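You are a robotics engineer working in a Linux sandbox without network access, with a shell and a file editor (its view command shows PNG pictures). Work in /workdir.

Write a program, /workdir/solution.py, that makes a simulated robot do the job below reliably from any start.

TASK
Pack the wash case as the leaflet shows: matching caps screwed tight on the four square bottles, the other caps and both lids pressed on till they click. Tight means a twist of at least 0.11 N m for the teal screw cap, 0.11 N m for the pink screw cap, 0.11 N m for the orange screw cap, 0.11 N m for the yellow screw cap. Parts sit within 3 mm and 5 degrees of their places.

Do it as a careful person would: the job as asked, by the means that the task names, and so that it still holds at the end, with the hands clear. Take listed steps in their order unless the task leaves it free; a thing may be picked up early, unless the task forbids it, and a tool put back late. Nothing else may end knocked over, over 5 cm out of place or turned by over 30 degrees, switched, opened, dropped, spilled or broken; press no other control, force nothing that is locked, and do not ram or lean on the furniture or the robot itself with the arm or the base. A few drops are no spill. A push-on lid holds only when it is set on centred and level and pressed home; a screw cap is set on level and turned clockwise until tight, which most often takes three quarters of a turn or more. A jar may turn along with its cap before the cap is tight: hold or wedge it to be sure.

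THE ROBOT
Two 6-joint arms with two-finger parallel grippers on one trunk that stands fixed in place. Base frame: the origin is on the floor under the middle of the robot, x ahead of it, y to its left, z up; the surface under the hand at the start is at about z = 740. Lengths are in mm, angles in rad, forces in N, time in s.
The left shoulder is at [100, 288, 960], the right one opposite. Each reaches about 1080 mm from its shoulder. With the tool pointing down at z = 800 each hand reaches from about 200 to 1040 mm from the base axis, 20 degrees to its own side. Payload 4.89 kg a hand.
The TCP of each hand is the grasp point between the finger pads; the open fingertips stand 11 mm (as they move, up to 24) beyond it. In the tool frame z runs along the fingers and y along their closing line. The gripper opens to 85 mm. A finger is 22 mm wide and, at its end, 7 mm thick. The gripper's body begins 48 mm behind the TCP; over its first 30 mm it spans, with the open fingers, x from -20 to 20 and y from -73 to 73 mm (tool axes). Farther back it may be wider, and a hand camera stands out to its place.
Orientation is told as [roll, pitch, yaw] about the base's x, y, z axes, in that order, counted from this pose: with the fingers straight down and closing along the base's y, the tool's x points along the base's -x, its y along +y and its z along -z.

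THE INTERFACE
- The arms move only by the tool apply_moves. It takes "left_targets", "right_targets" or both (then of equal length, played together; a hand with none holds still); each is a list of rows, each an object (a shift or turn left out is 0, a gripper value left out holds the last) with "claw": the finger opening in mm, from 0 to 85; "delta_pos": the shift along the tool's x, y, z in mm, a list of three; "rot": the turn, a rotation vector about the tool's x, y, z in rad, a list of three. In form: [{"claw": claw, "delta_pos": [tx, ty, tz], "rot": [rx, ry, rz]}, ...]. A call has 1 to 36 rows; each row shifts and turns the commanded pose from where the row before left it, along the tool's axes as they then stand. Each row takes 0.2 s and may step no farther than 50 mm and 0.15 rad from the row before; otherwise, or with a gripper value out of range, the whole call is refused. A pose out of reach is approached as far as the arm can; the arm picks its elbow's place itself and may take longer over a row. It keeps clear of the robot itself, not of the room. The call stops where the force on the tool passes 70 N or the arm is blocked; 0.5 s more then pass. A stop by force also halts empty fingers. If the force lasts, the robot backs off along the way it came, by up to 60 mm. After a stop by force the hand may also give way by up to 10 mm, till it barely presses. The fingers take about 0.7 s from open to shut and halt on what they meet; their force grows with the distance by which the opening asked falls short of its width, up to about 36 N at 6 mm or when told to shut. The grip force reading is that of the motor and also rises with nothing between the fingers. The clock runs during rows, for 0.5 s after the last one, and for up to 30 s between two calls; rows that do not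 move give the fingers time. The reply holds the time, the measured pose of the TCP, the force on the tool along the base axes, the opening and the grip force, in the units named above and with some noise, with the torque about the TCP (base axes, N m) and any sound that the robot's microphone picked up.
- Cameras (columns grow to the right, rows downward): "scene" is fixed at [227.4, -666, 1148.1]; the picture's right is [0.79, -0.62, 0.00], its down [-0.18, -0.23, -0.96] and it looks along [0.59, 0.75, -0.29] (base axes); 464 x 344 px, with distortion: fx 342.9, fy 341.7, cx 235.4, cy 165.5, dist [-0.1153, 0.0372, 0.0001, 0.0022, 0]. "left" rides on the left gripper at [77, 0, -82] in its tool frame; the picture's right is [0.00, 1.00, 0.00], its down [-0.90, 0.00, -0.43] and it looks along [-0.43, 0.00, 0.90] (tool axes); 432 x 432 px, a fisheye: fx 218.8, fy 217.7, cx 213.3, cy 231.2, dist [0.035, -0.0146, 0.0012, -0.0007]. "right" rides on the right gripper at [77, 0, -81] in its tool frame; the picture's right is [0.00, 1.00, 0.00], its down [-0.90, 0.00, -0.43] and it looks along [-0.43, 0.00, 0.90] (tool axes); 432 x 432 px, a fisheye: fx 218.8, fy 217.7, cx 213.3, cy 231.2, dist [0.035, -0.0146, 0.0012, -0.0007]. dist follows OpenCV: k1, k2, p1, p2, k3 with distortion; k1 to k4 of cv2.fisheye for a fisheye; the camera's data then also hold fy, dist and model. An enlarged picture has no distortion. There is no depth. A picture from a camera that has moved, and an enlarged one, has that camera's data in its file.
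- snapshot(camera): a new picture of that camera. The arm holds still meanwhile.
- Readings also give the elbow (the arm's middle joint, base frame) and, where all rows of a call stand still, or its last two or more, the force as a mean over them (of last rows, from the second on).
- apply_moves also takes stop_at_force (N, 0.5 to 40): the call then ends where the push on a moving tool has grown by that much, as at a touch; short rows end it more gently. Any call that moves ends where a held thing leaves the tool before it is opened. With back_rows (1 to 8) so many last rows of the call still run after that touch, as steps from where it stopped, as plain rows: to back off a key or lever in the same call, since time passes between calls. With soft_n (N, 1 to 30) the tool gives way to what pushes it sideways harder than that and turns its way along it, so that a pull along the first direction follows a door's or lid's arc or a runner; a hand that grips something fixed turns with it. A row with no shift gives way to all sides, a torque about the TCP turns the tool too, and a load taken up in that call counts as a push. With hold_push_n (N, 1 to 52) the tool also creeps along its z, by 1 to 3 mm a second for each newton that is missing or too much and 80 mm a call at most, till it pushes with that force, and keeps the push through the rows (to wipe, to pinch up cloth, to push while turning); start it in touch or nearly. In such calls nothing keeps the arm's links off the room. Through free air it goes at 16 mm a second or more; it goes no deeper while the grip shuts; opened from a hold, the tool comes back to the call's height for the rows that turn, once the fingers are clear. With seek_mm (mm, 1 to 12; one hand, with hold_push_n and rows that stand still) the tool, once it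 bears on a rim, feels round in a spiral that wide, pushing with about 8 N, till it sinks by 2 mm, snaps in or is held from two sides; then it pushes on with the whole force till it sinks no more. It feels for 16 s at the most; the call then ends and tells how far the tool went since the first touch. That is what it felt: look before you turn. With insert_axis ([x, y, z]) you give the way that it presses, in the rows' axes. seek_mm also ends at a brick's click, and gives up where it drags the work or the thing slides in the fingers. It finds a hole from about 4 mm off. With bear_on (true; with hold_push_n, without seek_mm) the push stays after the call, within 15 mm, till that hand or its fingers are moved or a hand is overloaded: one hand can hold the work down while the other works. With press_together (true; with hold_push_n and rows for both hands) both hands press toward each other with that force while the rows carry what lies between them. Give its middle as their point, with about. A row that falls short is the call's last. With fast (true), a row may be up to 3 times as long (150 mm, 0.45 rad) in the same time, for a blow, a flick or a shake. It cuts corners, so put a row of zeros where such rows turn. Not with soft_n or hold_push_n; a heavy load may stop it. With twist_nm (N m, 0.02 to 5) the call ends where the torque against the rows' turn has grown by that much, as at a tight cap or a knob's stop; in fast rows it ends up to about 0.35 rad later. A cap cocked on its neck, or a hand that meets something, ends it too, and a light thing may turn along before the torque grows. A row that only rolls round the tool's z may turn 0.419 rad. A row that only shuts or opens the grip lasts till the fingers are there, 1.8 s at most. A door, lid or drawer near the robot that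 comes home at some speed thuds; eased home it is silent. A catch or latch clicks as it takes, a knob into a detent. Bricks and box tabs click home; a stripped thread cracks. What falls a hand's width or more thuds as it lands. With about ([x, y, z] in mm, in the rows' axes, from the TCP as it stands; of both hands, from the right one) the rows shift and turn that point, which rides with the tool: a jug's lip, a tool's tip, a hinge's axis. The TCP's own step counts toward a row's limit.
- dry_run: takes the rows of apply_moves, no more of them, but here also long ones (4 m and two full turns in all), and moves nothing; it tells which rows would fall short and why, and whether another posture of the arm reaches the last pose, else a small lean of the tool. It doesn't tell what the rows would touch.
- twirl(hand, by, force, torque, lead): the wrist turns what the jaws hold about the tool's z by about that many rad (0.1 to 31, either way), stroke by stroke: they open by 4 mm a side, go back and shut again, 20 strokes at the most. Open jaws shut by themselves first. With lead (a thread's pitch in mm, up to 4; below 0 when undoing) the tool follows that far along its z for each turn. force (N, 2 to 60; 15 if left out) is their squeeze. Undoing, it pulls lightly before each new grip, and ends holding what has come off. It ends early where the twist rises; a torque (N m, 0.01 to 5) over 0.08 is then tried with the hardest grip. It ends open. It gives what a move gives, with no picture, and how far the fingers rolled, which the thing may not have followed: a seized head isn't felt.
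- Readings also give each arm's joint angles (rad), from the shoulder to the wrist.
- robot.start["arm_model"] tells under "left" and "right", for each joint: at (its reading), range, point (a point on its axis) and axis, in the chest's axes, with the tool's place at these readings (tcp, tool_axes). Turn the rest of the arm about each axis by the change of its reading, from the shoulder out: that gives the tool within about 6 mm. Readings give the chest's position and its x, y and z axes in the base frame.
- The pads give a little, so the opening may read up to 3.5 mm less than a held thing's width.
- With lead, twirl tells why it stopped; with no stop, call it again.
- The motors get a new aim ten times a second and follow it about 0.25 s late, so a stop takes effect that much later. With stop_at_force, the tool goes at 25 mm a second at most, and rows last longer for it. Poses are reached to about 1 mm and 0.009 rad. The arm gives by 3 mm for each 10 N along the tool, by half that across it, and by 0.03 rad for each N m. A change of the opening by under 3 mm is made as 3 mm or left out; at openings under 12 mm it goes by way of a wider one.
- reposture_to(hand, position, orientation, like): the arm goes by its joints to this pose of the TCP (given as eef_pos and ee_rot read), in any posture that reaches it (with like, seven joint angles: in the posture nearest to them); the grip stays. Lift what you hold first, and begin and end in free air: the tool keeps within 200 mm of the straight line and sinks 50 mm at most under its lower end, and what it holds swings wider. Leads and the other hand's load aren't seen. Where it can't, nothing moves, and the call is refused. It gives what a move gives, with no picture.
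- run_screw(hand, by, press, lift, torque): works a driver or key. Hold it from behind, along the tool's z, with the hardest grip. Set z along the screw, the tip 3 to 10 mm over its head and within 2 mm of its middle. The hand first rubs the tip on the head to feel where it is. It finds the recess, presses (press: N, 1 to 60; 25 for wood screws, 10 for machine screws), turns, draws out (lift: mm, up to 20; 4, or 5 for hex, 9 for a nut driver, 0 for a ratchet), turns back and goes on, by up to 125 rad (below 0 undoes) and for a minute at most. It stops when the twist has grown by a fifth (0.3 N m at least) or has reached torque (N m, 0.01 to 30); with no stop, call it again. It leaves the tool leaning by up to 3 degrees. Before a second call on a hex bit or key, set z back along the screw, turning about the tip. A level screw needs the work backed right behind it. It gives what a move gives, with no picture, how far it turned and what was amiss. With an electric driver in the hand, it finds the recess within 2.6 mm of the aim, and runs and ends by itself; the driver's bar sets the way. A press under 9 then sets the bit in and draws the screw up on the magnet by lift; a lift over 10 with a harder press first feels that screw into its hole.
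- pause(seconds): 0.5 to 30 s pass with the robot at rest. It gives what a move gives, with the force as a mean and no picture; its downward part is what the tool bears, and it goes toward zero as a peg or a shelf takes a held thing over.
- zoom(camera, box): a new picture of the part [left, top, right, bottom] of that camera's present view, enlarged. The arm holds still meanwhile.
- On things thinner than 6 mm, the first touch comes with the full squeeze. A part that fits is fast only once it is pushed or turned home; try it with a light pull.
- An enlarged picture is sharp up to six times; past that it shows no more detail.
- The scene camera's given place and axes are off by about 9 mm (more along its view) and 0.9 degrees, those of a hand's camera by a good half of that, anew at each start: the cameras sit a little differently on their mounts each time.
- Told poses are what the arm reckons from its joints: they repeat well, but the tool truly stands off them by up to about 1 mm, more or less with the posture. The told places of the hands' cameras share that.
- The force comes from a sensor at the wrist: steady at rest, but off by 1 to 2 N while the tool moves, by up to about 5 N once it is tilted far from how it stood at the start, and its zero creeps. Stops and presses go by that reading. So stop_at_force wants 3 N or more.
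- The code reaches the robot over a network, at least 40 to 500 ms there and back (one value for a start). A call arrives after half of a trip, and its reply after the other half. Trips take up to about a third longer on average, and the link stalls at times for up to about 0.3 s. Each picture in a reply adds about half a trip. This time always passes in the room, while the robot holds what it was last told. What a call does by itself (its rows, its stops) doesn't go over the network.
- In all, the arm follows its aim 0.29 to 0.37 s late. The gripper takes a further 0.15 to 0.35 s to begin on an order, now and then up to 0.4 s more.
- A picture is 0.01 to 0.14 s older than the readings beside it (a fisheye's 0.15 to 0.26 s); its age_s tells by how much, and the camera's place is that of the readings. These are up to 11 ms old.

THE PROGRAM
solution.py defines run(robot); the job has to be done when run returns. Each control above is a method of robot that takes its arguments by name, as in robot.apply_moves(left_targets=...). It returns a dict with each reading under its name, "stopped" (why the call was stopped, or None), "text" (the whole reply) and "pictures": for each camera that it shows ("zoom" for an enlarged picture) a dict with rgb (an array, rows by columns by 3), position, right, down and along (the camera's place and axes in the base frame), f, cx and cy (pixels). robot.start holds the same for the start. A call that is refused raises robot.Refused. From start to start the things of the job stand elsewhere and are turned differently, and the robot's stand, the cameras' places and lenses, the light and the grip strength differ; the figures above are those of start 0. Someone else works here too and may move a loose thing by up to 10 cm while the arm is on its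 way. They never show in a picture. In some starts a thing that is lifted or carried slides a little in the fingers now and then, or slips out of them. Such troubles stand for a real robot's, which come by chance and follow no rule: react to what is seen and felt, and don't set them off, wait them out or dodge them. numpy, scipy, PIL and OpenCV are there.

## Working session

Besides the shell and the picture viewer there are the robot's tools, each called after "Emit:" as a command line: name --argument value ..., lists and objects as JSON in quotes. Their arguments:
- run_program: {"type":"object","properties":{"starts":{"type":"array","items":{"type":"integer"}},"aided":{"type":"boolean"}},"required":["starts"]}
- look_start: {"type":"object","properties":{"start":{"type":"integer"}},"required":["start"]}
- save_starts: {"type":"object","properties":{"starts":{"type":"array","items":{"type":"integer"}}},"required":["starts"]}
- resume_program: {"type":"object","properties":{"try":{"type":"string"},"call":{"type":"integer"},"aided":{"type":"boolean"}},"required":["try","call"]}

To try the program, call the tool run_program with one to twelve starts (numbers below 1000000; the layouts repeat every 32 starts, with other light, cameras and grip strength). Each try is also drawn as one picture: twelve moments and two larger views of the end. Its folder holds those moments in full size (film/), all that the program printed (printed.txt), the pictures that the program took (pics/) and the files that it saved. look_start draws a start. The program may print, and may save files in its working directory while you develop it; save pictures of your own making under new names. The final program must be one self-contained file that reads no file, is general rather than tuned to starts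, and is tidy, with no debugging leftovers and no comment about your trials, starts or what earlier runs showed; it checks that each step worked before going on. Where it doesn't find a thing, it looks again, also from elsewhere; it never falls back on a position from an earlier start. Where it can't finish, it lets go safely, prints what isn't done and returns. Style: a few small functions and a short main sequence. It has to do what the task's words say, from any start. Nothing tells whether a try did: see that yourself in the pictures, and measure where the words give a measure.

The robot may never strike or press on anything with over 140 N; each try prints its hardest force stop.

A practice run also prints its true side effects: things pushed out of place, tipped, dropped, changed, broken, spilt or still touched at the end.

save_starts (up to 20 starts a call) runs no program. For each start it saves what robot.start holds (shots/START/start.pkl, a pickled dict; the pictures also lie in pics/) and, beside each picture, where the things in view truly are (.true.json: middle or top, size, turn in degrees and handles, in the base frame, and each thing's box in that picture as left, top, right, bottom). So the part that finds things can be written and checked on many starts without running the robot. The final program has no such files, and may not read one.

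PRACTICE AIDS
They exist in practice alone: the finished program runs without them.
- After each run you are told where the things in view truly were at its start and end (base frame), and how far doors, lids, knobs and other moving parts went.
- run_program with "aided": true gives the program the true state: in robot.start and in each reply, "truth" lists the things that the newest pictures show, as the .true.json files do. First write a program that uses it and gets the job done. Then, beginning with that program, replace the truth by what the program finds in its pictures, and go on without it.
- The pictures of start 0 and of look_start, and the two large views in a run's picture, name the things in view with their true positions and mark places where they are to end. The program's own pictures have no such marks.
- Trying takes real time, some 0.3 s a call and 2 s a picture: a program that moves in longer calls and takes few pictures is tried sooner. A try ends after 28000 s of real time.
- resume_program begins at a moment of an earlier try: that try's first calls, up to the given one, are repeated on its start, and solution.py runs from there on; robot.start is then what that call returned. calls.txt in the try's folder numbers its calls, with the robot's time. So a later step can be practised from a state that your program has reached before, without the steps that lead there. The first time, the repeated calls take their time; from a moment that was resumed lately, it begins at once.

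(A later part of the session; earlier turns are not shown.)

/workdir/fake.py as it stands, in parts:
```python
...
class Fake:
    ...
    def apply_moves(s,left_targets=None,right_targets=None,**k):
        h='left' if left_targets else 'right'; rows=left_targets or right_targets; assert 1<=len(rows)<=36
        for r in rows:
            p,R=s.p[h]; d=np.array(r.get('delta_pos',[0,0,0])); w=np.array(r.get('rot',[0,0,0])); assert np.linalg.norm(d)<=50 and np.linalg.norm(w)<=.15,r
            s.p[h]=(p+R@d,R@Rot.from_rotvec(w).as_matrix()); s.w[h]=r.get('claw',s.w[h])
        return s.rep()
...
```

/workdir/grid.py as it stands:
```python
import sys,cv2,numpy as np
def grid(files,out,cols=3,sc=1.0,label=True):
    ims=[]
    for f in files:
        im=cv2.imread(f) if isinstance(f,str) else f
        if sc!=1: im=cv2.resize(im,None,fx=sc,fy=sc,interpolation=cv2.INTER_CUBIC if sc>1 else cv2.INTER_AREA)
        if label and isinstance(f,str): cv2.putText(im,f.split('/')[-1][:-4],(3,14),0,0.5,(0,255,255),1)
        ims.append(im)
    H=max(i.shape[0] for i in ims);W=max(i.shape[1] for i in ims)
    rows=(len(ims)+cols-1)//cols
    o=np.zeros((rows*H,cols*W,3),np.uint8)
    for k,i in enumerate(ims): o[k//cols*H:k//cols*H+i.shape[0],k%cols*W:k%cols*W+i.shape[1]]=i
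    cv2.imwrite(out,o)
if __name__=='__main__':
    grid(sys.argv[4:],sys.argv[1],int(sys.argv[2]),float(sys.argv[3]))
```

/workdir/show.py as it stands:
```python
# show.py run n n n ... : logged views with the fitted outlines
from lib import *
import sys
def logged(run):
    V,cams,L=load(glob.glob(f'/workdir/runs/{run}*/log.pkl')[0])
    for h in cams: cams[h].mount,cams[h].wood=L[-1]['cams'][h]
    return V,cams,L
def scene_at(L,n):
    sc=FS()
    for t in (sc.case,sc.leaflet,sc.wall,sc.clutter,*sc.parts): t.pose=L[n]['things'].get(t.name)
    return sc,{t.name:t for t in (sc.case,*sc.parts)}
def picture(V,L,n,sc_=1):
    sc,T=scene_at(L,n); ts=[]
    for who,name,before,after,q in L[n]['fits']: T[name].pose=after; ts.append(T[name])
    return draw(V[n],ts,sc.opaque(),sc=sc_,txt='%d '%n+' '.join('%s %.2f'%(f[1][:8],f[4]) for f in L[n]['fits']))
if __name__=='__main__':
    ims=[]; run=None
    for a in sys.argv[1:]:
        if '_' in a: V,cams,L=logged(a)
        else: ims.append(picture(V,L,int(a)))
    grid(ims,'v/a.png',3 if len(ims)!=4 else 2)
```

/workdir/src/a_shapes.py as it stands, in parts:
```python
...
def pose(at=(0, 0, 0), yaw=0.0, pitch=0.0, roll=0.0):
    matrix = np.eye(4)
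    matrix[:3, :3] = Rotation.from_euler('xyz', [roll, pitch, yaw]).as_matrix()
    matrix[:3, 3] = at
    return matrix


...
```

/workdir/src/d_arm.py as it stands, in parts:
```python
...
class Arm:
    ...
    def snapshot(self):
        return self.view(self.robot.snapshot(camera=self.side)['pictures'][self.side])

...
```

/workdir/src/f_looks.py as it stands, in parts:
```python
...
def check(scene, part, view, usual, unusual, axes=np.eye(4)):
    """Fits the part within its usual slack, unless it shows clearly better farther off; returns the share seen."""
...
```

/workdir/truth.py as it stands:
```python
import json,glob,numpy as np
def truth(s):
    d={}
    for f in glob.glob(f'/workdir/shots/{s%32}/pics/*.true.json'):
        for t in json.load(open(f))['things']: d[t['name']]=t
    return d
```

```bash
cd /workdir && awk '/== pack white pot lid/{f=1} f{print} /== pack purple/{exit}' runs/018_start108/log.txt | cut -c1-200 | head -50; python3 - <<'E'
import re,glob,collections
cnt=collections.Counter()
for f in sorted(glob.glob('runs/018_*/log.txt')):
    cur=None;out=[]
    for l in open(f):
        if l[5:].startswith('== pack'):
            out.append([' '.join(l.split()[3:5])])
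        m=re.search(r'(sink>\w+|>sink) t=\S+ . \[\s*(\S+)\s+(\S+)\s+(\S+)\s*\]',l)
        if m: out[-1].append(('S' if m.group(1)=='>sink' else '')+m.group(4))
    print(f[5:18],' | '.join(' '.join(o) for o in out if len(o)>2))
E
```

```text
1512 == pack white pot lid
1512  - choose_grip white pot lid
1512    grip left [-0.   -0.   25.97] fingers [ 0.  0. -1.] yaw [-0.26  0.   -0.  ]
1515    FIT look_at white pot lid #151 q=0.83 d [ 0.63 -0.36 -0.  ] deg [0. 0. 0.] at [774.8  18.8 747.4]
1519    FIT look_at white pot lid #152 q=0.82 d [-0.3   0.16  0.01] deg [0.01 0.01 0.  ] at [774.5  18.9 747.4]
1524    FIT look_at_grip white pot lid #153 q=0.73 d [-0.08 -1.31 -0.01] deg [0.01 0.01 0.  ] at [774.1  17.5 747.4]
1532    FIT look_in_hand white pot lid #154 q=0.68 d [ 0. -0.  0.] deg [-0.  0.  0.] at [633.1 -96.4 868.4]
1532    FIT look_in_hand white pot lid #154 q=0.68 d [-0.07 -0.04  0.22] deg [-0.    0.44  0.  ] at [633.1 -96.5 868.2]
1532    FIT look_at_case wash case #154 q=0.64 d [-0.86  0.32 -0.  ] deg [0.   0.   0.08] at [614.3 -45.4 753.8]
1537    FIT look_in_hand white pot lid #155 q=0.63 d [-0. -0.  0.] deg [-0.  0.  0.] at [630.5 -95.4 818.9]
1537    FIT look_in_hand white pot lid #155 q=0.63 d [-0.23 -0.01  0.31] deg [-0.    0.44 -0.  ] at [630.6 -95.7 818.6]
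1537    FIT look_at_case wash case #155 q=0.78 d [ 0.75 -0.05 -0.  ] deg [ 0.    0.   -0.05] at [615.  -45.5 753.8]
1543    sink>feel t=1392.2 l [632.7 -95.8 814.2] w 39.1 F [-0.8 -0.3  0.3] Mz 0.01 | stopped in row 4 (left hand): the force on the tool changed by as much as was asked; the commanded pose now lies on
1547    sink>feel t=1394.1 l [632.4 -97.5 810.7] w 39.1 F [-0.8 -0.1 -0.9] Mz 0.02 | stopped in row 6 (left hand): the force on the tool changed by as much as was asked; the commanded pose now lies on
1551    _run_code>press t=1396.6 l [632.5 -96.4 807. ] w 39.1 F [-4.1  0.3 11.8] Mz 0.0 | 
1557    _run_code>press t=1399.1 l [632.4 -96.7 804.1] w 39.1 F [-6.1  1.4 18.8] Mz 0.01 | 
1562    _run_code>press t=1401.5 l [632.4 -97.5 790.6] w 38.8 F [-7.2 -0.6 21.6] Mz 0.03 | 
1574    _run_code>press t=1404.1 l [632.5 -97.4 790.5] w 38.8 F [-11.4   3.   39.8] Mz -0.01 | 
1586    _run_code>press t=1406.6 l [632.6 -97.4 790.5] w 38.8 F [-13.8   4.9  49.7] Mz 0.05 | 
1597    _run_code>press t=1409.1 l [632.7 -96.8 790.6] w 38.8 F [-1.9 -0.9  3.7] Mz 0.01 | 
1597 !! TROUBLE white pot lid it does not click
1597  - let_go
1602 == survey
1631    FIT find_case wash case #159 q=0.75 d [-0.84 -0.84 -0.02] deg [-0.    0.    0.62] at [615.2 -44.8 753.9]
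1632    mounts [array([-2.38,  1.34, -2.34, -2.6 , -4.74, -1.65]), array([-0.19,  3.78,  1.82, -7.81, -0.52, -0.48])]
1632    found [('white pot lid', [632, -95, 792]), ('purple spray cap', [861, 92, 753]), ('clear lid', [804, -291, 798])] case [615.16 -44.84 753.93]
1632 == pack white pot lid
1632  - lies_at_home white pot lid
1639    FIT look_at_case wash case #166 q=0.83 d [-0.23  0.86  0.  ] deg [-0.    0.    0.05] at [614.9 -44.  753.9]
1639    FIT offset_from_home white pot lid #166 q=0.60 d [ 1.45 -0.26  0.05] deg [ 0.  0. -0.] at [632.7 -94.5 789.5]
1639    FIT offset_from_home white pot lid #166 q=0.60 d [ 0.2  -0.19  1.94] deg [0.71 0.75 0.  ] at [631.4 -94.4 791.4]
1639  - choose_grip white pot lid
1640    grip left [-0.    0.   25.95] fingers [ 0.  0. -1.] yaw [-1.38  0.   -0.  ]
1645    FIT look_at white pot lid #167 q=0.68 d [-0.01 -1.79 -0.01] deg [ 0.01 -0.    0.  ] at [632.7 -96.3 789.5]
1649    FIT look_at white pot lid #168 q=0.68 d [-0.36 -0.11  0.01] deg [ 0. -0. -0.] at [632.3 -96.4 789.5]
1656    FIT look_at_grip white pot lid #169 q=0.59 d [ 0.4  -0.11  0.  ] deg [ 0. -0.  0.] at [632.3 -96.8 789.5]
1663    _run_code>press t=1486.7 l [632.8 -96.3 808.3] w 39.1 F [-3.6  1.8 12.3] Mz 0.03 | 
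1669    _run_code>press t=1489.2 l [632.9 -97.1 805.7] w 39.1 F [-3.1  2.3 19.2] Mz 0.03 | 
1675    _run_code>press t=1491.8 l [632.6 -97.5 791.2] w 38.8 F [-4.   0.7 21.3] Mz 0.04 | heard: snap
1681    _run_code>press t=1494.3 l [632.7 -96.7 791.6] w 38.8 F [-1.1  0.3  4.1] Mz 0.01 | 
1686    FIT look_at_case wash case #170 q=0.91 d [ 0.22 -1.35 -0.01] deg [0.   0.   0.01] at [615.1 -45.3 753.9]
1686    FIT offset_from_home white pot lid #170 q=0.67 d [ 0.86  0.09 -0.01] deg [0. 0. 0.] at [632.3 -95.5 789.4]
1686    FIT offset_from_home white pot lid #170 q=0.66 d [ 0.87 -0.08 -0.88] deg [0.65 0.15 0.  ] at [632.3 -95.6 788.5]
1686 == pack purple spray cap
018_start103/ teal screw 844.8 840.1 | pink screw 845. 840.3 | orange screw 844.7 844.3 S838.8 838.8 | yellow screw 844.1 839.2
018_start104/ teal screw 844.8 843.9 S839.3 839.2 | pink screw 845.4 845.1 S839.9 839.9 | yellow screw 843.4 839.6 | soap case 822. 802.1 | green tube 835.8 832. | white pot 812.9 811.9 S808.6 808.1 | purple spray 836.6 836.2 S830.3 830.3
018_start107/ teal screw 845.5 845.5 S839.8 839.8
018_start108/ shower gel 825.7 805.4 | lotion bottle 823.4 822.6 S802.2 802.2 | pink screw 845.2 844.8 S839.2 839.2 | orange screw 843.1 842.6 S836. 836. | yellow screw 843.8 842.7 S836.8 836.3 | green tube 837.1 835.7 S832.1 832.6 | white pot 814.2 810.7 | purple spray 838.1 837.3 S830.9 830.9
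018_start109/ 
018_start110/ conditioner bottle 821.8 802.4 | cream pot 812.6 793.4 | lip balm 826.7 826.3 S805.7 805.7 | green tube 836.9 831.9 | white pot 815.8 814.7 S810.3 810.3 | purple spray 836. 830.8
018_start111/ 
018_start112/ lip balm 826.1 806. | green tube 836.4 835.3 S830.4 830.6 | white pot 813.6 807.5
018_start113/ teal screw 844.9 840.2 | orange screw 845.4 844.8 S838. 838. | yellow screw 844. 839.6 | green tube 836.3 835.4 S830.8 831. | clear lid 886.9 879.6
018_start114/ 
018_start115/ teal screw 844.7 839.7 | pink screw 843.8 839.9 | orange screw 844. 839.5 | cream pot 813.3 793.1 | lip balm 827.7 827. S806.1 806.1 | green tube 837.9 837.1 S832.9 831.9 | white pot 813.3 809.2 | purple spray 836.3 830.6 | clear lid 887.6 887.5 S879. 879.
018_start116/ conditioner bottle 822.8 802.4 | shower gel 822.4 801.9 | orange screw 845.9 840.1 | lip balm 827.2 826.3 S805.4 805.4 | green tube 835.3 832. | white pot 814.2 808.3
```

```bash
cd /workdir && python3 - <<'E'
import re,glob,collections
for f in sorted(glob.glob('runs/01[678]_*/log.txt')):
    out=[]
    for l in open(f):
        if l[5:].startswith('== pack'):
            out.append([l.split()[3][:5]]); last=None
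        m=re.search(r'(\w+>\w+) t=\S+ . \[\s*(\S+)\s+(\S+)\s+(\S+)\s*\] w (\S+) F \[\s*(\S+)\s+(\S+)\s+(\S+)\s*\]',l)
        if m and 'sink' in m.group(1): last=m.group(4)
        if m and 'press' in m.group(1):
            if len(out[-1])==1: out[-1].append(str(last))
            out[-1].append('%s@%d%s'%(m.group(4),round(float(m.group(8))),'*' if 'heard' in l else ''))
    s=' | '.join(' '.join(o) for o in out if len(o)>2)
    if s: print(f[5:18],s)
E
```

```text
016_start100/ green None 832.5@12 831.@20* | white None 809.4@10 808.5@21* | purpl None 830.3@12 829.3@20* | clear None 879.1@9 879.@17 877.7@28*
017_start101/ green None 831.4@12 831.1@19 830.@30* | white None 809.2@12 808.1@19* | purpl None 830.4@12 829.2@19* | clear None 879.4@9 879.3@18 878.@28*
017_start102/ green None 831.5@12 830.3@20* | white None 809.4@12 802.9@17 790.1@25* | purpl None 830.2@12 826.8@18 821.2@29* | clear None 878.7@10 878.6@18 877.6@26*
017_start104/ purpl None 830.@12 829.3@21*
017_start105/ green None 832.3@12 831.@21* | white None 808.8@13 807.7@20* | purpl None 830.6@13 829.4@20* | clear None 878.9@9 878.@16*
017_start106/ green None 831.7@13 831.7@20 830.5@31* | white None 809.2@11 808.2@18* | purpl None 830.4@12 830.3@20 829.@30* | clear None 878.8@9 878.6@18 877.6@29*
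018_start104/ green 832. 831.6@12 830.5@21* 830.7@4 | white 808.1 807.9@5 | purpl 830.3 830.@12 828.9@20* 829.@4 | clear 879.7 879.6@11 879.5@19 878.5@26* 878.5@2
018_start108/ green 832.6 832.@13 831.7@18 813.5@22* 813.8@5 | white 810.7 807.@12 804.1@19 790.6@22 790.5@40 790.5@50 790.6@4 | white None 808.3@12 805.7@19 791.2@21* 791.6@4 | purpl 830.9 830.6@12 829.3@20* 829.5@4 | clear 887.2 886.4@11 885.4@15* 885.4@0
018_start110/ green 831.9 831.5@12 830.5@19* 830.7@3 | white 810.3 809.8@12 808.5@19* 808.8@4 | purpl 830.8 830.6@12 828.6@19 823.5@29* 823.8@6 | clear 879.1 878.9@11 878.7@17 877.8@28* 877.8@2
018_start111/ green 832.9 832.5@12 831.4@20* 831.6@5 | white 809.7 809.3@12 808.3@21* 808.4@4 | purpl 830.9 830.6@10 829.4@20* 829.5@5 | clear 879.6 879.3@10 879.2@18 878.2@28* 878.2@2
018_start112/ green 830.6 830.6@6 | white 807.5 807.3@5 | purpl 831. 830.5@11 826.1@17* 826.4@5 | clear 879.5 879.2@10 878.4@16* 878.4@2
018_start113/ green 831. 830.9@3 | white 810.2 809.8@12 808.6@19* 808.9@3 | purpl 830.7 830.5@13 829.2@20* 829.3@4 | clear 879.6 879.3@12 879.1@18 878.@27* 878.@0
018_start115/ green 831.9 831.9@4 | white 809.2 808.9@12 808.4@21 805.1@30* 805.5@4 | purpl 830.6 830.3@11 830.1@19 827.4@30* 827.8@4 | clear 879. 878.9@11 878.7@17 877.8@26* 877.8@3
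018_start116/ green 832. 831.7@13 830.5@21* 830.8@3 | white 808.3 808.2@3 | purpl 830.5 830.3@12 829.1@19* 829.3@4 | clear 878.9 878.7@9 877.7@19* 877.7@2
```

```bash
cd /workdir && grep -n "twirl" runs/018_start103/calls.txt | cut -c1-200; grep -n -B3 -A6 "twirl" runs/018_start103/calls.txt | sed -n 1,12p | cut -c1-220; grep -n twirl runs/018_start111/calls.txt | cut -c1-100
```

```text
182:182 411.5 s twirl
208:208 514.1 s twirl
239:239 619.1 s twirl
267:267 716.6 s twirl
319:319 821.3 s twirl
179-179 346.0 s apply_moves
180-180 347.7 s apply_moves
181-181 349.6 s apply_moves
182:182 411.5 s twirl
183-183 412.9 s apply_moves
184-184 414.3 s apply_moves
185-185 417.6 s apply_moves
186-186 419.0 s apply_moves
187-187 420.4 s apply_moves
188-188 422.0 s apply_moves
--
205-205 449.4 s apply_moves
151:151 367.5 s twirl
178:178 478.2 s twirl
205:205 585.5 s twirl
249:249 727.7 s twirl
```

```bash
cd /workdir && cat > solution.py <<'E'
import numpy as np
def run(robot):
    def show(tag, r):
        extra = [l for l in r['text'].splitlines() if l and not l.startswith(('left_', 'right_', 'time_s', 'chest', 'left joints', 'right joints'))]
        print(tag, r['time_s'], r['right_eef_pos'], r['right_ee_rot'], r['right_width'], r['right_contact_force'], r['right_moment'], ' '.join(extra)[:160])
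    show('start', robot.start)
    show('twirl', robot.twirl(hand='right', by=25, force=25, torque=0.08, lead=4))
    show('claw', robot.apply_moves(right_targets=[{'claw': 0.0}]))
    show('push', robot.apply_moves(right_targets=[{}] * 6, hold_push_n=12))
    r = robot.apply_moves(right_targets=[{'rot': [0, 0, 0.008]}] * 30, twist_nm=0.08)
    show('turn', r)
    for i in range(40):
        r = robot.apply_moves(right_targets=[{'rot': [0, 0, 0.004]}, {}, {}], hold_push_n=12)
        show('step', r)
        if r['right_moment'][2] > 0.25: break
    show('ease', robot.apply_moves(right_targets=[{}] * 6, hold_push_n=3))
    show('claw', robot.apply_moves(right_targets=[{'claw': 40.0}]))
E
```

```text
(no output)
```

Emit:
resume_program --try "018_start103" --call 266

```text
start 103: the program ran to its end; ended at 781 s after 46 calls; force stops 0; side effects: none; picture: runs/019_start103/film.png
truly, at the start (base frame, mm): wash case middle [658.0, 2.0, 754.0], turned -81.0 degrees; shampoo bottle middle [758.0, 388.0, 776.0], turned 58.0 degrees; conditioner bottle middle [428.0, 132.0, 776.0], turned 89.0 degrees; shower gel bottle middle [458.0, 245.0, 776.0], turned 69.0 degrees; lotion bottle middle [683.0, 433.0, 776.0], turned -74.0 degrees; spray bottle middle [512.0, 333.0, 777.0], turned 157.0 degrees; cream pot middle [778.0, 83.0, 762.0], turned 86.0 degrees; travel toothbrush middle [803.0, 332.0, 785.0], turned -119.0 degrees; lip balm middle [509.0, 110.0, 771.0], turned -139.0 degrees; soap case middle [993.0, 265.0, 769.0], turned 51.0 degrees; teal screw cap middle [605.0, 217.0, 749.0], turned -21.0 degrees; pink screw cap middle [528.0, -41.0, 749.0], turned -104.0 degrees; orange screw cap middle [828.0, -21.0, 749.0], turned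 -61.0 degrees; yellow screw cap middle [774.0, 7.0, 749.0], turned -164.0 degrees; purple spray cap middle [699.0, -175.0, 753.0], turned -99.0 degrees; white pot lid middle [803.0, -119.0, 747.0], turned 166.0 degrees
truly, at the end (base frame, mm): wash case middle [658.0, 2.0, 754.0], turned -81.0 degrees; shampoo bottle middle [675.0, 93.0, 782.0], turned 96.0 degrees; conditioner bottle middle [683.0, 35.0, 782.0], turned 6.0 degrees; shower gel bottle middle [692.0, -22.0, 782.0], turned 6.0 degrees; lotion bottle middle [701.0, -79.0, 782.0], turned 96.0 degrees; spray bottle middle [512.0, 333.0, 777.0], turned 157.0 degrees; cream pot middle [778.0, 83.0, 762.0], turned 86.0 degrees; travel toothbrush middle [803.0, 332.0, 785.0], turned -119.0 degrees; lip balm middle [509.0, 110.0, 771.0], turned -139.0 degrees; soap case middle [993.0, 265.0, 769.0], turned 51.0 degrees; teal screw cap middle [675.0, 93.0, 815.0], turned -62.0 degrees; pink screw cap middle [683.0, 35.0, 815.0], turned -128.0 degrees; orange screw cap middle [692.0, -22.0, 815.0], turned -9.0 degrees; yellow screw cap middle [701.0, -79.0, 815.0], turned -144.0 degrees; purple spray cap middle [699.0, -175.0, 753.0], turned -99.0 degrees; white pot lid middle [803.0, -119.0, 747.0], turned 166.0 degrees
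6] [-0.002, -0.001, -0.801] 25.5 [-2.4, -1.1, 10.6] [-0.07, 0.16, 0.17] 
step 747.7 [701.3, -79.7, 832.6] [-0.002, -0.004, -0.804] 25.5 [-2.8, -1.7, 10.9] [-0.03, 0.12, 0.14] 
step 749.1 [701.3, -79.6, 832.5] [-0.002, -0.005, -0.808] 25.5 [-2.4, -1.4, 10.8] [-0.07, 0.16, 0.15] 
step 750.5 [701.3, -79.6, 832.5] [-0.002, -0.005, -0.808] 25.5 [-2.6, -1.3, 10.5] [-0.09, 0.13, 0.15] 
step 751.9 [701.3, -79.7, 832.4] [-0.002, -0.005, -0.818] 25.5 [-2.2, -1.1, 12.3] [-0.09, 0.21, 0.17] 
step 753.3 [701.5, -79.5, 832.5] [-0.003, -0.007, -0.818] 25.5 [-3.5, -2.8, 10.8] [-0.12, 0.17, 0.19] 
step 754.7 [701.5, -79.7, 832.3] [-0.005, 0.0, -0.829] 25.5 [-2.4, -1.1, 12.5] [-0.11, 0.16, 0.18] 
step 756.1 [701.5, -79.8, 832.3] [-0.005, 0.002, -0.829] 25.5 [-2.5, -1.2, 12.1] [-0.1, 0.14, 0.17] 
step 757.5 [701.5, -79.8, 832.3] [-0.003, 0.0, -0.833] 25.5 [-2.5, -0.8, 12.3] [-0.13, 0.16, 0.17] 
step 758.9 [701.5, -79.8, 832.2] [-0.003, -0.002, -0.838] 25.5 [-2.2, -0.6, 10.4] [-0.13, 0.14, 0.2] 
step 760.2 [701.5, -79.8, 832.1] [-0.002, -0.002, -0.839] 25.5 [-2.7, -1.0, 12.3] [-0.1, 0.16, 0.18] 
step 761.6 [701.5, -79.8, 832.1] [-0.002, -0.003, -0.841] 25.5 [-1.9, -0.7, 10.7] [-0.11, 0.19, 0.21] 
step 763.0 [701.1, -79.7, 831.9] [-0.002, -0.004, -0.853] 25.8 [-2.4, -1.1, 11.6] [-0.09, 0.14, 0.16] 
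step 764.4 [701.1, -79.7, 831.9] [-0.002, -0.004, -0.853] 25.8 [-2.4, -1.2, 11.7] [-0.07, 0.15, 0.17] 
step 765.8 [701.1, -79.7, 831.9] [-0.002, -0.005, -0.853] 25.8 [-2.3, -0.8, 11.8] [-0.11, 0.17, 0.17] 
step 767.2 [701.1, -79.7, 831.7] [0.0, -0.005, -0.866] 25.8 [-2.3, -1.2, 11.8] [-0.08, 0.17, 0.16] 
step 768.6 [701.1, -79.7, 831.7] [0.0, -0.005, -0.866] 25.8 [-2.4, -1.1, 12.0] [-0.07, 0.14, 0.16] 
step 770.0 [701.2, -79.8, 831.6] [0.0, -0.002, -0.873] 25.8 [-2.7, -1.1, 12.4] [-0.09, 0.15, 0.15] 
step 771.4 [701.2, -79.7, 831.6] [0.0, -0.002, -0.873] 25.8 [-2.5, -1.0, 12.5] [-0.12, 0.17, 0.14] 
step 772.8 [701.2, -79.7, 831.5] [0.0, -0.002, -0.876] 25.8 [-2.6, -0.9, 12.5] [-0.11, 0.17, 0.14] 
step 774.2 [701.2, -79.8, 831.5] [0.0, -0.004, -0.88] 25.8 [-2.8, -0.7, 12.4] [-0.15, 0.12, 0.14] 
step 775.6 [701.2, -79.8, 831.4] [0.0, -0.006, -0.883] 25.8 [-2.3, -0.7, 10.5] [-0.1, 0.1, 0.13] 
step 777.0 [701.4, -80.0, 831.2] [0.0, 0.001, -0.892] 25.8 [-2.2, -1.0, 10.9] [-0.11, 0.11, 0.16] 
ease 779.0 [701.6, -79.9, 831.3] [-0.003, 0.002, -0.892] 25.8 [-1.5, -1.5, 3.0] [-0.18, 0.08, 0.15] 
claw 780.8 [701.5, -80.0, 831.3] [-0.004, 0.002, -0.89] 39.9 [0.5, 0.5, -0.1] [-0.09, 0.06, 0.0]
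```

```bash
cd /workdir && cut -c1-200 runs/019_start103/printed.txt | head -26
```

```text
start 664.2 [701.0, -79.3, 839.3] [0.005, 0.002, 1.201] 25.5 [0.2, 0.3, 1.2] [-0.03, -0.03, -0.01] stopped in row 6 (right hand): the force on the tool changed by as much as was asked; the commanded p
twirl 716.6 [701.0, -79.3, 833.9] [-0.007, 0.002, -0.73] 38.8 [0.6, 0.3, -0.2] [-0.04, 0.07, -0.01] fingers rolled: 11.956 strokes: 6 stopped: the twist at the wrist rose to the torque asked for
claw 718.0 [701.0, -79.3, 834.0] [-0.007, 0.002, -0.73] 25.5 [0.5, 0.6, -0.2] [-0.08, 0.06, -0.01] 
push 720.0 [701.4, -79.0, 833.4] [-0.005, 0.0, -0.729] 25.5 [-2.7, -1.0, 12.3] [-0.06, 0.13, -0.04] 
turn 721.2 [701.1, -79.2, 833.4] [-0.002, -0.002, -0.737] 25.5 [0.3, 0.2, 0.4] [-0.07, 0.13, -0.02] stopped in row 3 (right hand): the torque grew by the amount asked; the commanded pose is now the me
step 722.6 [701.3, -79.1, 832.9] [0.0, -0.002, -0.735] 25.5 [-2.4, -1.2, 12.0] [-0.08, 0.2, 0.02] 
step 724.0 [701.2, -79.2, 832.8] [0.0, -0.003, -0.74] 25.5 [-2.6, -1.3, 12.2] [-0.09, 0.21, 0.09] 
step 725.4 [701.2, -79.2, 832.8] [0.0, -0.003, -0.742] 25.5 [-2.5, -1.3, 12.3] [-0.1, 0.21, 0.06] 
step 726.8 [701.2, -79.2, 832.8] [0.0, -0.004, -0.745] 25.5 [-2.7, -1.6, 12.1] [-0.03, 0.21, 0.1] 
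step 728.2 [701.1, -79.3, 832.8] [0.0, -0.005, -0.75] 25.5 [-2.0, -1.2, 10.4] [-0.05, 0.18, 0.09] 
step 729.6 [701.2, -79.4, 832.8] [0.0, 0.002, -0.756] 25.5 [-2.3, -1.6, 12.5] [-0.09, 0.16, 0.09] 
step 731.0 [701.2, -79.4, 832.8] [0.0, 0.0, -0.761] 25.5 [-2.6, -1.4, 12.2] [-0.11, 0.22, 0.09] 
step 732.4 [701.2, -79.5, 832.8] [0.0, 0.0, -0.763] 25.5 [-2.5, -1.3, 12.4] [-0.09, 0.19, 0.06] 
step 733.8 [701.1, -79.5, 832.8] [0.0, -0.002, -0.768] 25.5 [-2.0, -1.3, 10.2] [-0.06, 0.19, 0.09] 
step 735.2 [701.0, -79.6, 832.7] [0.0, -0.001, -0.773] 25.5 [-2.2, -1.4, 12.5] [-0.08, 0.25, 0.1] 
step 736.5 [701.0, -79.6, 832.7] [0.0, -0.002, -0.775] 25.5 [-2.3, -1.4, 12.3] [-0.08, 0.23, 0.06] 
step 737.9 [701.0, -79.6, 832.7] [0.0, -0.003, -0.778] 25.5 [-2.6, -1.3, 12.2] [-0.08, 0.21, 0.09] 
step 739.3 [701.0, -79.6, 832.7] [0.0, -0.004, -0.784] 25.5 [-2.5, -1.3, 10.5] [-0.08, 0.18, 0.09] 
step 740.7 [701.1, -79.5, 832.7] [-0.002, -0.004, -0.784] 25.5 [-3.9, -2.8, 12.8] [-0.14, 0.26, 0.09] 
step 742.1 [701.0, -79.6, 832.7] [-0.002, -0.005, -0.789] 25.5 [-2.5, -1.4, 12.5] [-0.06, 0.21, 0.1] 
step 743.5 [701.1, -79.6, 832.6] [-0.004, 0.0, -0.794] 25.5 [-2.9, -1.5, 10.4] [-0.04, 0.11, 0.14] 
step 744.9 [701.2, -79.5, 832.6] [-0.005, -0.002, -0.797] 25.5 [-4.0, -2.9, 11.0] [-0.11, 0.14, 0.17] 
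step 746.3 [701.3, -79.7, 832.6] [-0.002, -0.001, -0.801] 25.5 [-2.4, -1.1, 10.6] [-0.07, 0.16, 0.17] 
step 747.7 [701.3, -79.7, 832.6] [-0.002, -0.004, -0.804] 25.5 [-2.8, -1.7, 10.9] [-0.03, 0.12, 0.14] 
step 749.1 [701.3, -79.6, 832.5] [-0.002, -0.005, -0.808] 25.5 [-2.4, -1.4, 10.8] [-0.07, 0.16, 0.15] 
step 750.5 [701.3, -79.6, 832.5] [-0.002, -0.005, -0.808] 25.5 [-2.6, -1.3, 10.5] [-0.09, 0.13, 0.15] 
```

```bash
cd /workdir && cat > solution.py <<'E'
import numpy as np
def run(robot):
    def show(tag, r):
        t = {x['name']: x for x in robot.snapshot(camera='scene')['truth']}
        print(tag, r['time_s'], r['right_eef_pos'][2], 'yaw %.1f' % np.degrees(r['right_ee_rot'][2]), r['right_width'], r['right_grip_force'], r['right_contact_force'], r['right_moment'][2],
              [[v for k, v in t[n].items() if 'turn' in k or 'yaw' in k] for n in ('yellow screw cap', 'lotion bottle', 'wash case')], r['stopped'] and r['stopped'][:40], 'heard' in r['text'])
        return t
    print(show('twirl', robot.twirl(hand='right', by=25, force=25, torque=0.16, lead=4))['yellow screw cap'])
    show('claw', robot.apply_moves(right_targets=[{'claw': 0.0}]))
    for i in range(16):
        r = robot.apply_moves(right_targets=[{'rot': [0, 0, 0.01]}] * 3 + [{}, {}])
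        show('step', r)
        if r['right_moment'][2] > 0.4: break
    show('claw', robot.apply_moves(right_targets=[{'claw': 40.0}]))
E
```

```text
(no output)
```

Emit:
resume_program --try "018_start103" --call 266 --aided true

```text
start 103: the program ran to its end; ended at 753 s after 38 calls; force stops 0; side effects: none; picture: runs/020_start103/film.png
truly, at the start (base frame, mm): wash case middle [658.0, 2.0, 754.0], turned -81.0 degrees; shampoo bottle middle [758.0, 388.0, 776.0], turned 58.0 degrees; conditioner bottle middle [428.0, 132.0, 776.0], turned 89.0 degrees; shower gel bottle middle [458.0, 245.0, 776.0], turned 69.0 degrees; lotion bottle middle [683.0, 433.0, 776.0], turned -74.0 degrees; spray bottle middle [512.0, 333.0, 777.0], turned 157.0 degrees; cream pot middle [778.0, 83.0, 762.0], turned 86.0 degrees; travel toothbrush middle [803.0, 332.0, 785.0], turned -119.0 degrees; lip balm middle [509.0, 110.0, 771.0], turned -139.0 degrees; soap case middle [993.0, 265.0, 769.0], turned 51.0 degrees; teal screw cap middle [605.0, 217.0, 749.0], turned -21.0 degrees; pink screw cap middle [528.0, -41.0, 749.0], turned -104.0 degrees; orange screw cap middle [828.0, -21.0, 749.0], turned -61.0 degrees; yellow screw cap middle [774.0, 7.0, 749.0], turned -164.0 degrees; purple spray cap middle [699.0, -175.0, 753.0], turned -99.0 degrees; white pot lid middle [803.0, -119.0, 747.0], turned 166.0 degrees
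truly, at the end (base frame, mm): wash case middle [658.0, 2.0, 754.0], turned -81.0 degrees; shampoo bottle middle [674.0, 92.0, 782.0], turned 96.0 degrees; conditioner bottle middle [683.0, 35.0, 782.0], turned 6.0 degrees; shower gel bottle middle [692.0, -22.0, 782.0], turned 6.0 degrees; lotion bottle middle [700.0, -80.0, 782.0], turned 96.0 degrees; spray bottle middle [512.0, 333.0, 777.0], turned 157.0 degrees; cream pot middle [778.0, 83.0, 762.0], turned 86.0 degrees; travel toothbrush middle [803.0, 332.0, 785.0], turned -119.0 degrees; lip balm middle [509.0, 110.0, 771.0], turned -139.0 degrees; teal screw cap middle [674.0, 92.0, 815.0], turned -62.0 degrees; pink screw cap middle [683.0, 35.0, 815.0], turned -128.0 degrees; orange screw cap middle [692.0, -22.0, 815.0], turned -9.0 degrees; yellow screw cap middle [700.0, -80.0, 815.0], turned -144.0 degrees; purple spray cap middle [699.0, -175.0, 753.0], turned -99.0 degrees; white pot lid middle [803.0, -119.0, 747.0], turned 166.0 degrees; green toothbrush cap middle [820.0, 215.0, 751.0], turned 22.0 degrees
twirl 716.8 833.6 yaw -53.7 39.1 0.0 [0.4, 0.0, 0.0] -0.02 [[-140.0], [99.0], [-81.0]] the twist at the wrist rose to the torqu False
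{'name': 'yellow screw cap', 'centre': [700.0, -80.0, 815.0], 'size': [26.0, 26.0, 18.0], 'yaw': -140.0, 'tilt': 0, 'foot_top_z': [806.0, 824.0]}
claw 718.5 833.7 yaw -53.7 25.8 22.3 [0.5, 0.2, 0.0] -0.01 [[-141.0], [99.0], [-81.0]] None False
step 720.5 833.7 yaw -55.3 25.8 23.0 [-0.1, 0.2, 0.3] -0.01 [[-142.0], [97.0], [-81.0]] None False
step 722.6 833.7 yaw -57.0 25.8 22.6 [0.1, 0.0, 0.0] 0.13 [[-144.0], [96.0], [-81.0]] None False
step 724.7 833.7 yaw -58.5 25.8 23.0 [0.1, 0.1, 0.1] 0.11 [[-144.0], [96.0], [-81.0]] None False
step 726.7 833.7 yaw -60.4 25.5 23.2 [0.2, 0.4, 0.0] 0.13 [[-144.0], [96.0], [-81.0]] None False
step 728.8 833.6 yaw -61.8 25.5 23.0 [0.0, 0.5, -0.3] 0.12 [[-144.0], [96.0], [-81.0]] None False
step 730.9 833.6 yaw -63.6 25.5 22.6 [0.2, 0.4, 0.0] 0.11 [[-144.0], [96.0], [-81.0]] None False
step 732.9 833.6 yaw -65.1 25.5 23.1 [0.5, 0.4, -0.3] 0.14 [[-144.0], [96.0], [-81.0]] None False
step 735.0 833.6 yaw -67.2 25.5 22.5 [0.0, 0.0, -0.5] 0.05 [[-144.0], [96.0], [-81.0]] None False
step 737.0 833.6 yaw -68.8 25.5 22.8 [0.5, 0.3, 0.0] 0.12 [[-144.0], [96.0], [-81.0]] None False
step 739.1 833.6 yaw -70.3 25.5 22.5 [0.3, 0.3, -0.2] 0.14 [[-144.0], [96.0], [-81.0]] None False
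step 741.2 833.6 yaw -71.7 25.5 23.2 [0.2, 0.8, -0.3] 0.21 [[-144.0], [96.0], [-81.0]] None False
step 743.2 833.6 yaw -73.7 25.5 23.1 [0.2, 1.1, -0.3] 0.24 [[-144.0], [96.0], [-81.0]] None False
step 745.3 833.6 yaw -75.4 25.5 22.9 [0.6, -0.1, 0.0] 0.24 [[-144.0], [96.0], [-81.0]] None False
step 747.3 833.6 yaw -77.1 25.5 22.8 [0.5, 0.7, 0.0] 0.25 [[-144.0], [96.0], [-81.0]] None False
step 749.4 833.6 yaw -78.7 25.5 22.5 [0.7, -0.1, -0.4] 0.23 [[-144.0], [96.0], [-81.0]] None False
step 751.4 833.6 yaw -80.4 25.5 23.2 [0.4, 0.8, -0.2] 0.25 [[-144.0], [96.0], [-81.0]] None False
claw 753.1 833.5 yaw -80.9 39.9 0.1 [0.4, 0.7, -0.4] 0.0 [[-144.0], [96.0], [-81.0]] None False
```

```bash
cd /workdir && cut -c1-200 runs/020_start103/printed.txt | head -8
```

```text
twirl 716.8 833.6 yaw -53.7 39.1 0.0 [0.4, 0.0, 0.0] -0.02 [[-140.0], [99.0], [-81.0]] the twist at the wrist rose to the torqu False
{'name': 'yellow screw cap', 'centre': [700.0, -80.0, 815.0], 'size': [26.0, 26.0, 18.0], 'yaw': -140.0, 'tilt': 0, 'foot_top_z': [806.0, 824.0]}
claw 718.5 833.7 yaw -53.7 25.8 22.3 [0.5, 0.2, 0.0] -0.01 [[-141.0], [99.0], [-81.0]] None False
step 720.5 833.7 yaw -55.3 25.8 23.0 [-0.1, 0.2, 0.3] -0.01 [[-142.0], [97.0], [-81.0]] None False
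step 722.6 833.7 yaw -57.0 25.8 22.6 [0.1, 0.0, 0.0] 0.13 [[-144.0], [96.0], [-81.0]] None False
step 724.7 833.7 yaw -58.5 25.8 23.0 [0.1, 0.1, 0.1] 0.11 [[-144.0], [96.0], [-81.0]] None False
step 726.7 833.7 yaw -60.4 25.5 23.2 [0.2, 0.4, 0.0] 0.13 [[-144.0], [96.0], [-81.0]] None False
step 728.8 833.6 yaw -61.8 25.5 23.0 [0.0, 0.5, -0.3] 0.12 [[-144.0], [96.0], [-81.0]] None False
```

```bash
cd /workdir && cat lib.py | head -60; cat t22.py
```

```text
import pickle,glob,time
for _f in sorted(glob.glob('/workdir/src/[a-g]_*.py')): exec(compile(open(_f).read(),_f,'exec'))
from grid import grid
from truth import truth
np.set_printoptions(suppress=True,precision=3,linewidth=170)
def load(f,cams=None):
    L=pickle.load(open(f,'rb')); cams=cams or dict(left=Camera(),right=Camera()); V=[]
    for e in L:
        if e.get('hand') in cams:
            T=np.eye(4); T[:3,3],T[:3,:3]=e['pose']; v=View(e['pic'],cams[e['hand']],T,e['width']); v.tag=e['tag']; v.hand=e['hand']; V.append(v)
        else: V.append(None)
    return V,cams,L
def draw(view,things,others=(),gain=None,sc=1,txt='',reach=1):
    im=view.rgb[:,:,::-1]; im=np.clip(im*(gain or 130/np.median(im[...,1])),0,255).astype(np.uint8)
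    im=cv2.resize(im,None,fx=sc,fy=sc,interpolation=cv2.INTER_CUBIC)
    for t in things:
        for c,p,d in visible_edges(view,t,[o for o in others if o is not t]):
            o,m,cl,px=nearest_edges(view,c,p,d,reach)
            for q,k,mm in zip((view.project(p)+.5)*sc-.5,cl,m): cv2.circle(im,tuple(np.int32(q*16)),8,(0,255,0) if k>.5 and abs(mm)<.4+px else (0,0,255),-1,cv2.LINE_AA,4)
    cv2.putText(im,txt,(3,14),0,0.5,(0,255,255),1)
    return im
def yaw_of(T): return np.degrees(np.arctan2(T[1,0],T[0,0]))
def tpose(t): return pose((*t['centre'][:2],t['foot_top_z'][0]),np.radians(t['yaw']))
NAMES={'toothbrush':'travel toothbrush'}
def setup(s,run='010'):
    V,cams,L=load(glob.glob(f'/workdir/runs/{run}_start{s}/log.pkl')[0]); tr=L[-1]['t']
    learn_wood(V[:6]); learn_wood(V[24:28]); case=Case()
    for vs in (V[6:9],V[28:31]):
        case.pose=tpose(tr['wash case']); fit(case,vs,(10,10,.5,.003,.003,.1),reach=10,calibrate=True)
    return V,cams,tr,case
class FS(Scene):
    opaque=Scene.things
    def __init__(s):
        s.case, s.leaflet, s.parts = Case(), leaflet(), parts_in_order()
        s.wall = Thing('wall', [box(None, (-200, 0, -50), (1400, 300, 900))]); s.wall.pose=pose((0, 590, TABLE))
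        s.clutter = Thing("another job's things", [box(None, (300, -400, 0), (1200, 0, 50))])
        s.wall.opaque=s.clutter.opaque=[]
        s.table = Thing('table', [box(None, (200, -900, -50), (1400, 900, 0))]); s.table.pose=pose((0, 0, TABLE))
def loadrun(f):
    V,cams,L=load(f if f.endswith('pkl') else glob.glob(f'/workdir/runs/{f}/log.pkl')[0]); E=L[-1]
    for h in cams: cams[h].mount,cams[h].wood=E['cams'][h]
    for v,e in zip(V,L):
        if v: v.e=e
    sc=FS()
    for t in (sc.case,sc.leaflet,sc.wall,sc.clutter,*sc.parts): t.pose=E['poses'].get(t.name)
    return [v for v in V if v],sc,E
from show import *
class A:
    def __init__(s,v): s.v=v
    def zoom(s,p): return s.v
for run in sys.argv[1:]:
    V,cams,L=logged(run); out=[]
    for n,e in enumerate(L[:-1]):
        for who,name,before,after,q in e['fits']:
            if who=='offset_from_home':
                sc,T=scene_at(L,n); out.append('%s:%.1f'%(name[:5],offset_from_home(sc,A(V[n]),T[name])))
    print(run,*out)
    vs=[n for n,e in enumerate(L[:-1]) if any(f[0]=='calibrate' for f in e['fits'])]
    for n in vs[1::2]:
        c=Case(); c.pose=L[n]['fits'][0][3]; print([round(fit(c,[v],FIXED,reach=1),2) for v in V[n-5:n+1]])
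```

```bash
cd /workdir && cat show.py && cat > t26.py <<'E'
from show import *
class A:
    def __init__(s,v): s.v=v
    def zoom(s,p): return s.v
import glob
for run in [r[5:] for r in sorted(glob.glob('runs/01[678]_*'))]:
    V,cams,L=logged(run); out=[]
    for n,e in enumerate(L[:-1]):
        if any(name=='cream pot' and who in('offset_from_home','check_home','pack') for who,name,*_ in e['fits']) or any(name=='white pot lid' and who=='offset_from_home' for who,name,*_ in e['fits']):
            sc,T=scene_at(L,n); name=[f[1] for f in e['fits']][-1]
            pot,lid=T['cream pot'],T['white pot lid']; pot.pose=sc.case.pose@pot.place; lid.pose=sc.case.pose@lid.place
            q=check(sc,lid,V[n],(0.5,0.5,0.1,0.001,0.001,.001),(0.5,0.5,5,0.02,0.02,.001))
            out.append('%s f%d q%.2f dz%.1f'%(name[:5],V[n].picture['f'],q,lid.pose[2,3]-782))
    print(run,' | '.join(out))
E
python3 t26.py
```

```text
# show.py run n n n ... : logged views with the fitted outlines
from lib import *
import sys
def logged(run):
    V,cams,L=load(glob.glob(f'/workdir/runs/{run}*/log.pkl')[0])
    for h in cams: cams[h].mount,cams[h].wood=L[-1]['cams'][h]
    return V,cams,L
def scene_at(L,n):
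    sc=FS()
    for t in (sc.case,sc.leaflet,sc.wall,sc.clutter,*sc.parts): t.pose=L[n]['things'].get(t.name)
    return sc,{t.name:t for t in (sc.case,*sc.parts)}
def picture(V,L,n,sc_=1):
    sc,T=scene_at(L,n); ts=[]
    for who,name,before,after,q in L[n]['fits']: T[name].pose=after; ts.append(T[name])
    return draw(V[n],ts,sc.opaque(),sc=sc_,txt='%d '%n+' '.join('%s %.2f'%(f[1][:8],f[4]) for f in L[n]['fits']))
if __name__=='__main__':
    ims=[]; run=None
    for a in sys.argv[1:]:
        if '_' in a: V,cams,L=logged(a)
        else: ims.append(picture(V,L,int(a)))
    grid(ims,'v/a.png',3 if len(ims)!=4 else 2)
016_start100 cream f1278 q0.23 dz0.1 | white f1265 q0.60 dz0.2
016_start26 
017_start101 cream f1280 q0.35 dz-0.0 | white f1278 q0.66 dz-0.0
017_start102 cream f1273 q0.25 dz0.1 | white f1280 q0.74 dz-0.0
017_start103 
017_start104 cream f1256 q0.34 dz0.0 | white f1282 q0.60 dz-0.0
017_start105 cream f1278 q0.32 dz0.0 | white f1284 q0.66 dz-0.0
017_start106 cream f1271 q0.24 dz-0.0 | white f1284 q0.60 dz0.0
018_start103 cream f605 q0.29 dz0.0 | cream f832 q0.16 dz-0.0 | cream f840 q0.32 dz-0.0 | cream f830 q0.32 dz-0.0
018_start104 cream f613 q0.34 dz-0.1 | white f592 q0.56 dz-0.0
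018_start107 cream f582 q0.27 dz0.1 | cream f825 q0.16 dz-0.0 | cream f819 q0.15 dz-0.0 | cream f821 q0.16 dz-0.0 | cream f821 q0.17 dz-0.0 | cream f822 q0.16 dz-0.0
018_start108 cream f728 q0.15 dz-0.0 | cream f623 q0.29 dz-0.0 | white f726 q0.60 dz0.0 | white f592 q0.66 dz-0.0
018_start109 cream f581 q0.27 dz-0.0 | cream f838 q0.17 dz-0.0 | cream f846 q0.31 dz-0.0 | cream f837 q0.17 dz-0.0 | cream f839 q0.16 dz-0.0
018_start110 cream f580 q0.34 dz0.0 | white f597 q0.48 dz0.0
018_start111 cream f610 q0.17 dz0.0 | white f630 q0.48 dz0.0
018_start112 cream f595 q0.17 dz0.1 | cream f753 q0.19 dz-0.0 | cream f754 q0.18 dz-0.0 | cream f754 q0.18 dz-0.0 | cream f630 q0.45 dz-4.9 | cream f750 q0.15 dz-0.0 | cream f630 q0.42 dz-0.0 | white f618 q0.58 dz0.0
018_start113 cream f603 q0.13 dz0.2 | white f626 q0.48 dz0.3
018_start114 
018_start115 cream f599 q0.14 dz-0.1 | cream f793 q0.26 dz-0.0 | cream f592 q0.38 dz0.0 | white f618 q0.37 dz0.0 | white f804 q0.57 dz-0.0 | white f613 q0.37 dz0.0 | white f796 q0.56 dz-0.0 | white f618 q0.40 dz0.0
018_start116 cream f589 q0.21 dz0.1 | white f610 q0.56 dz0.1
```

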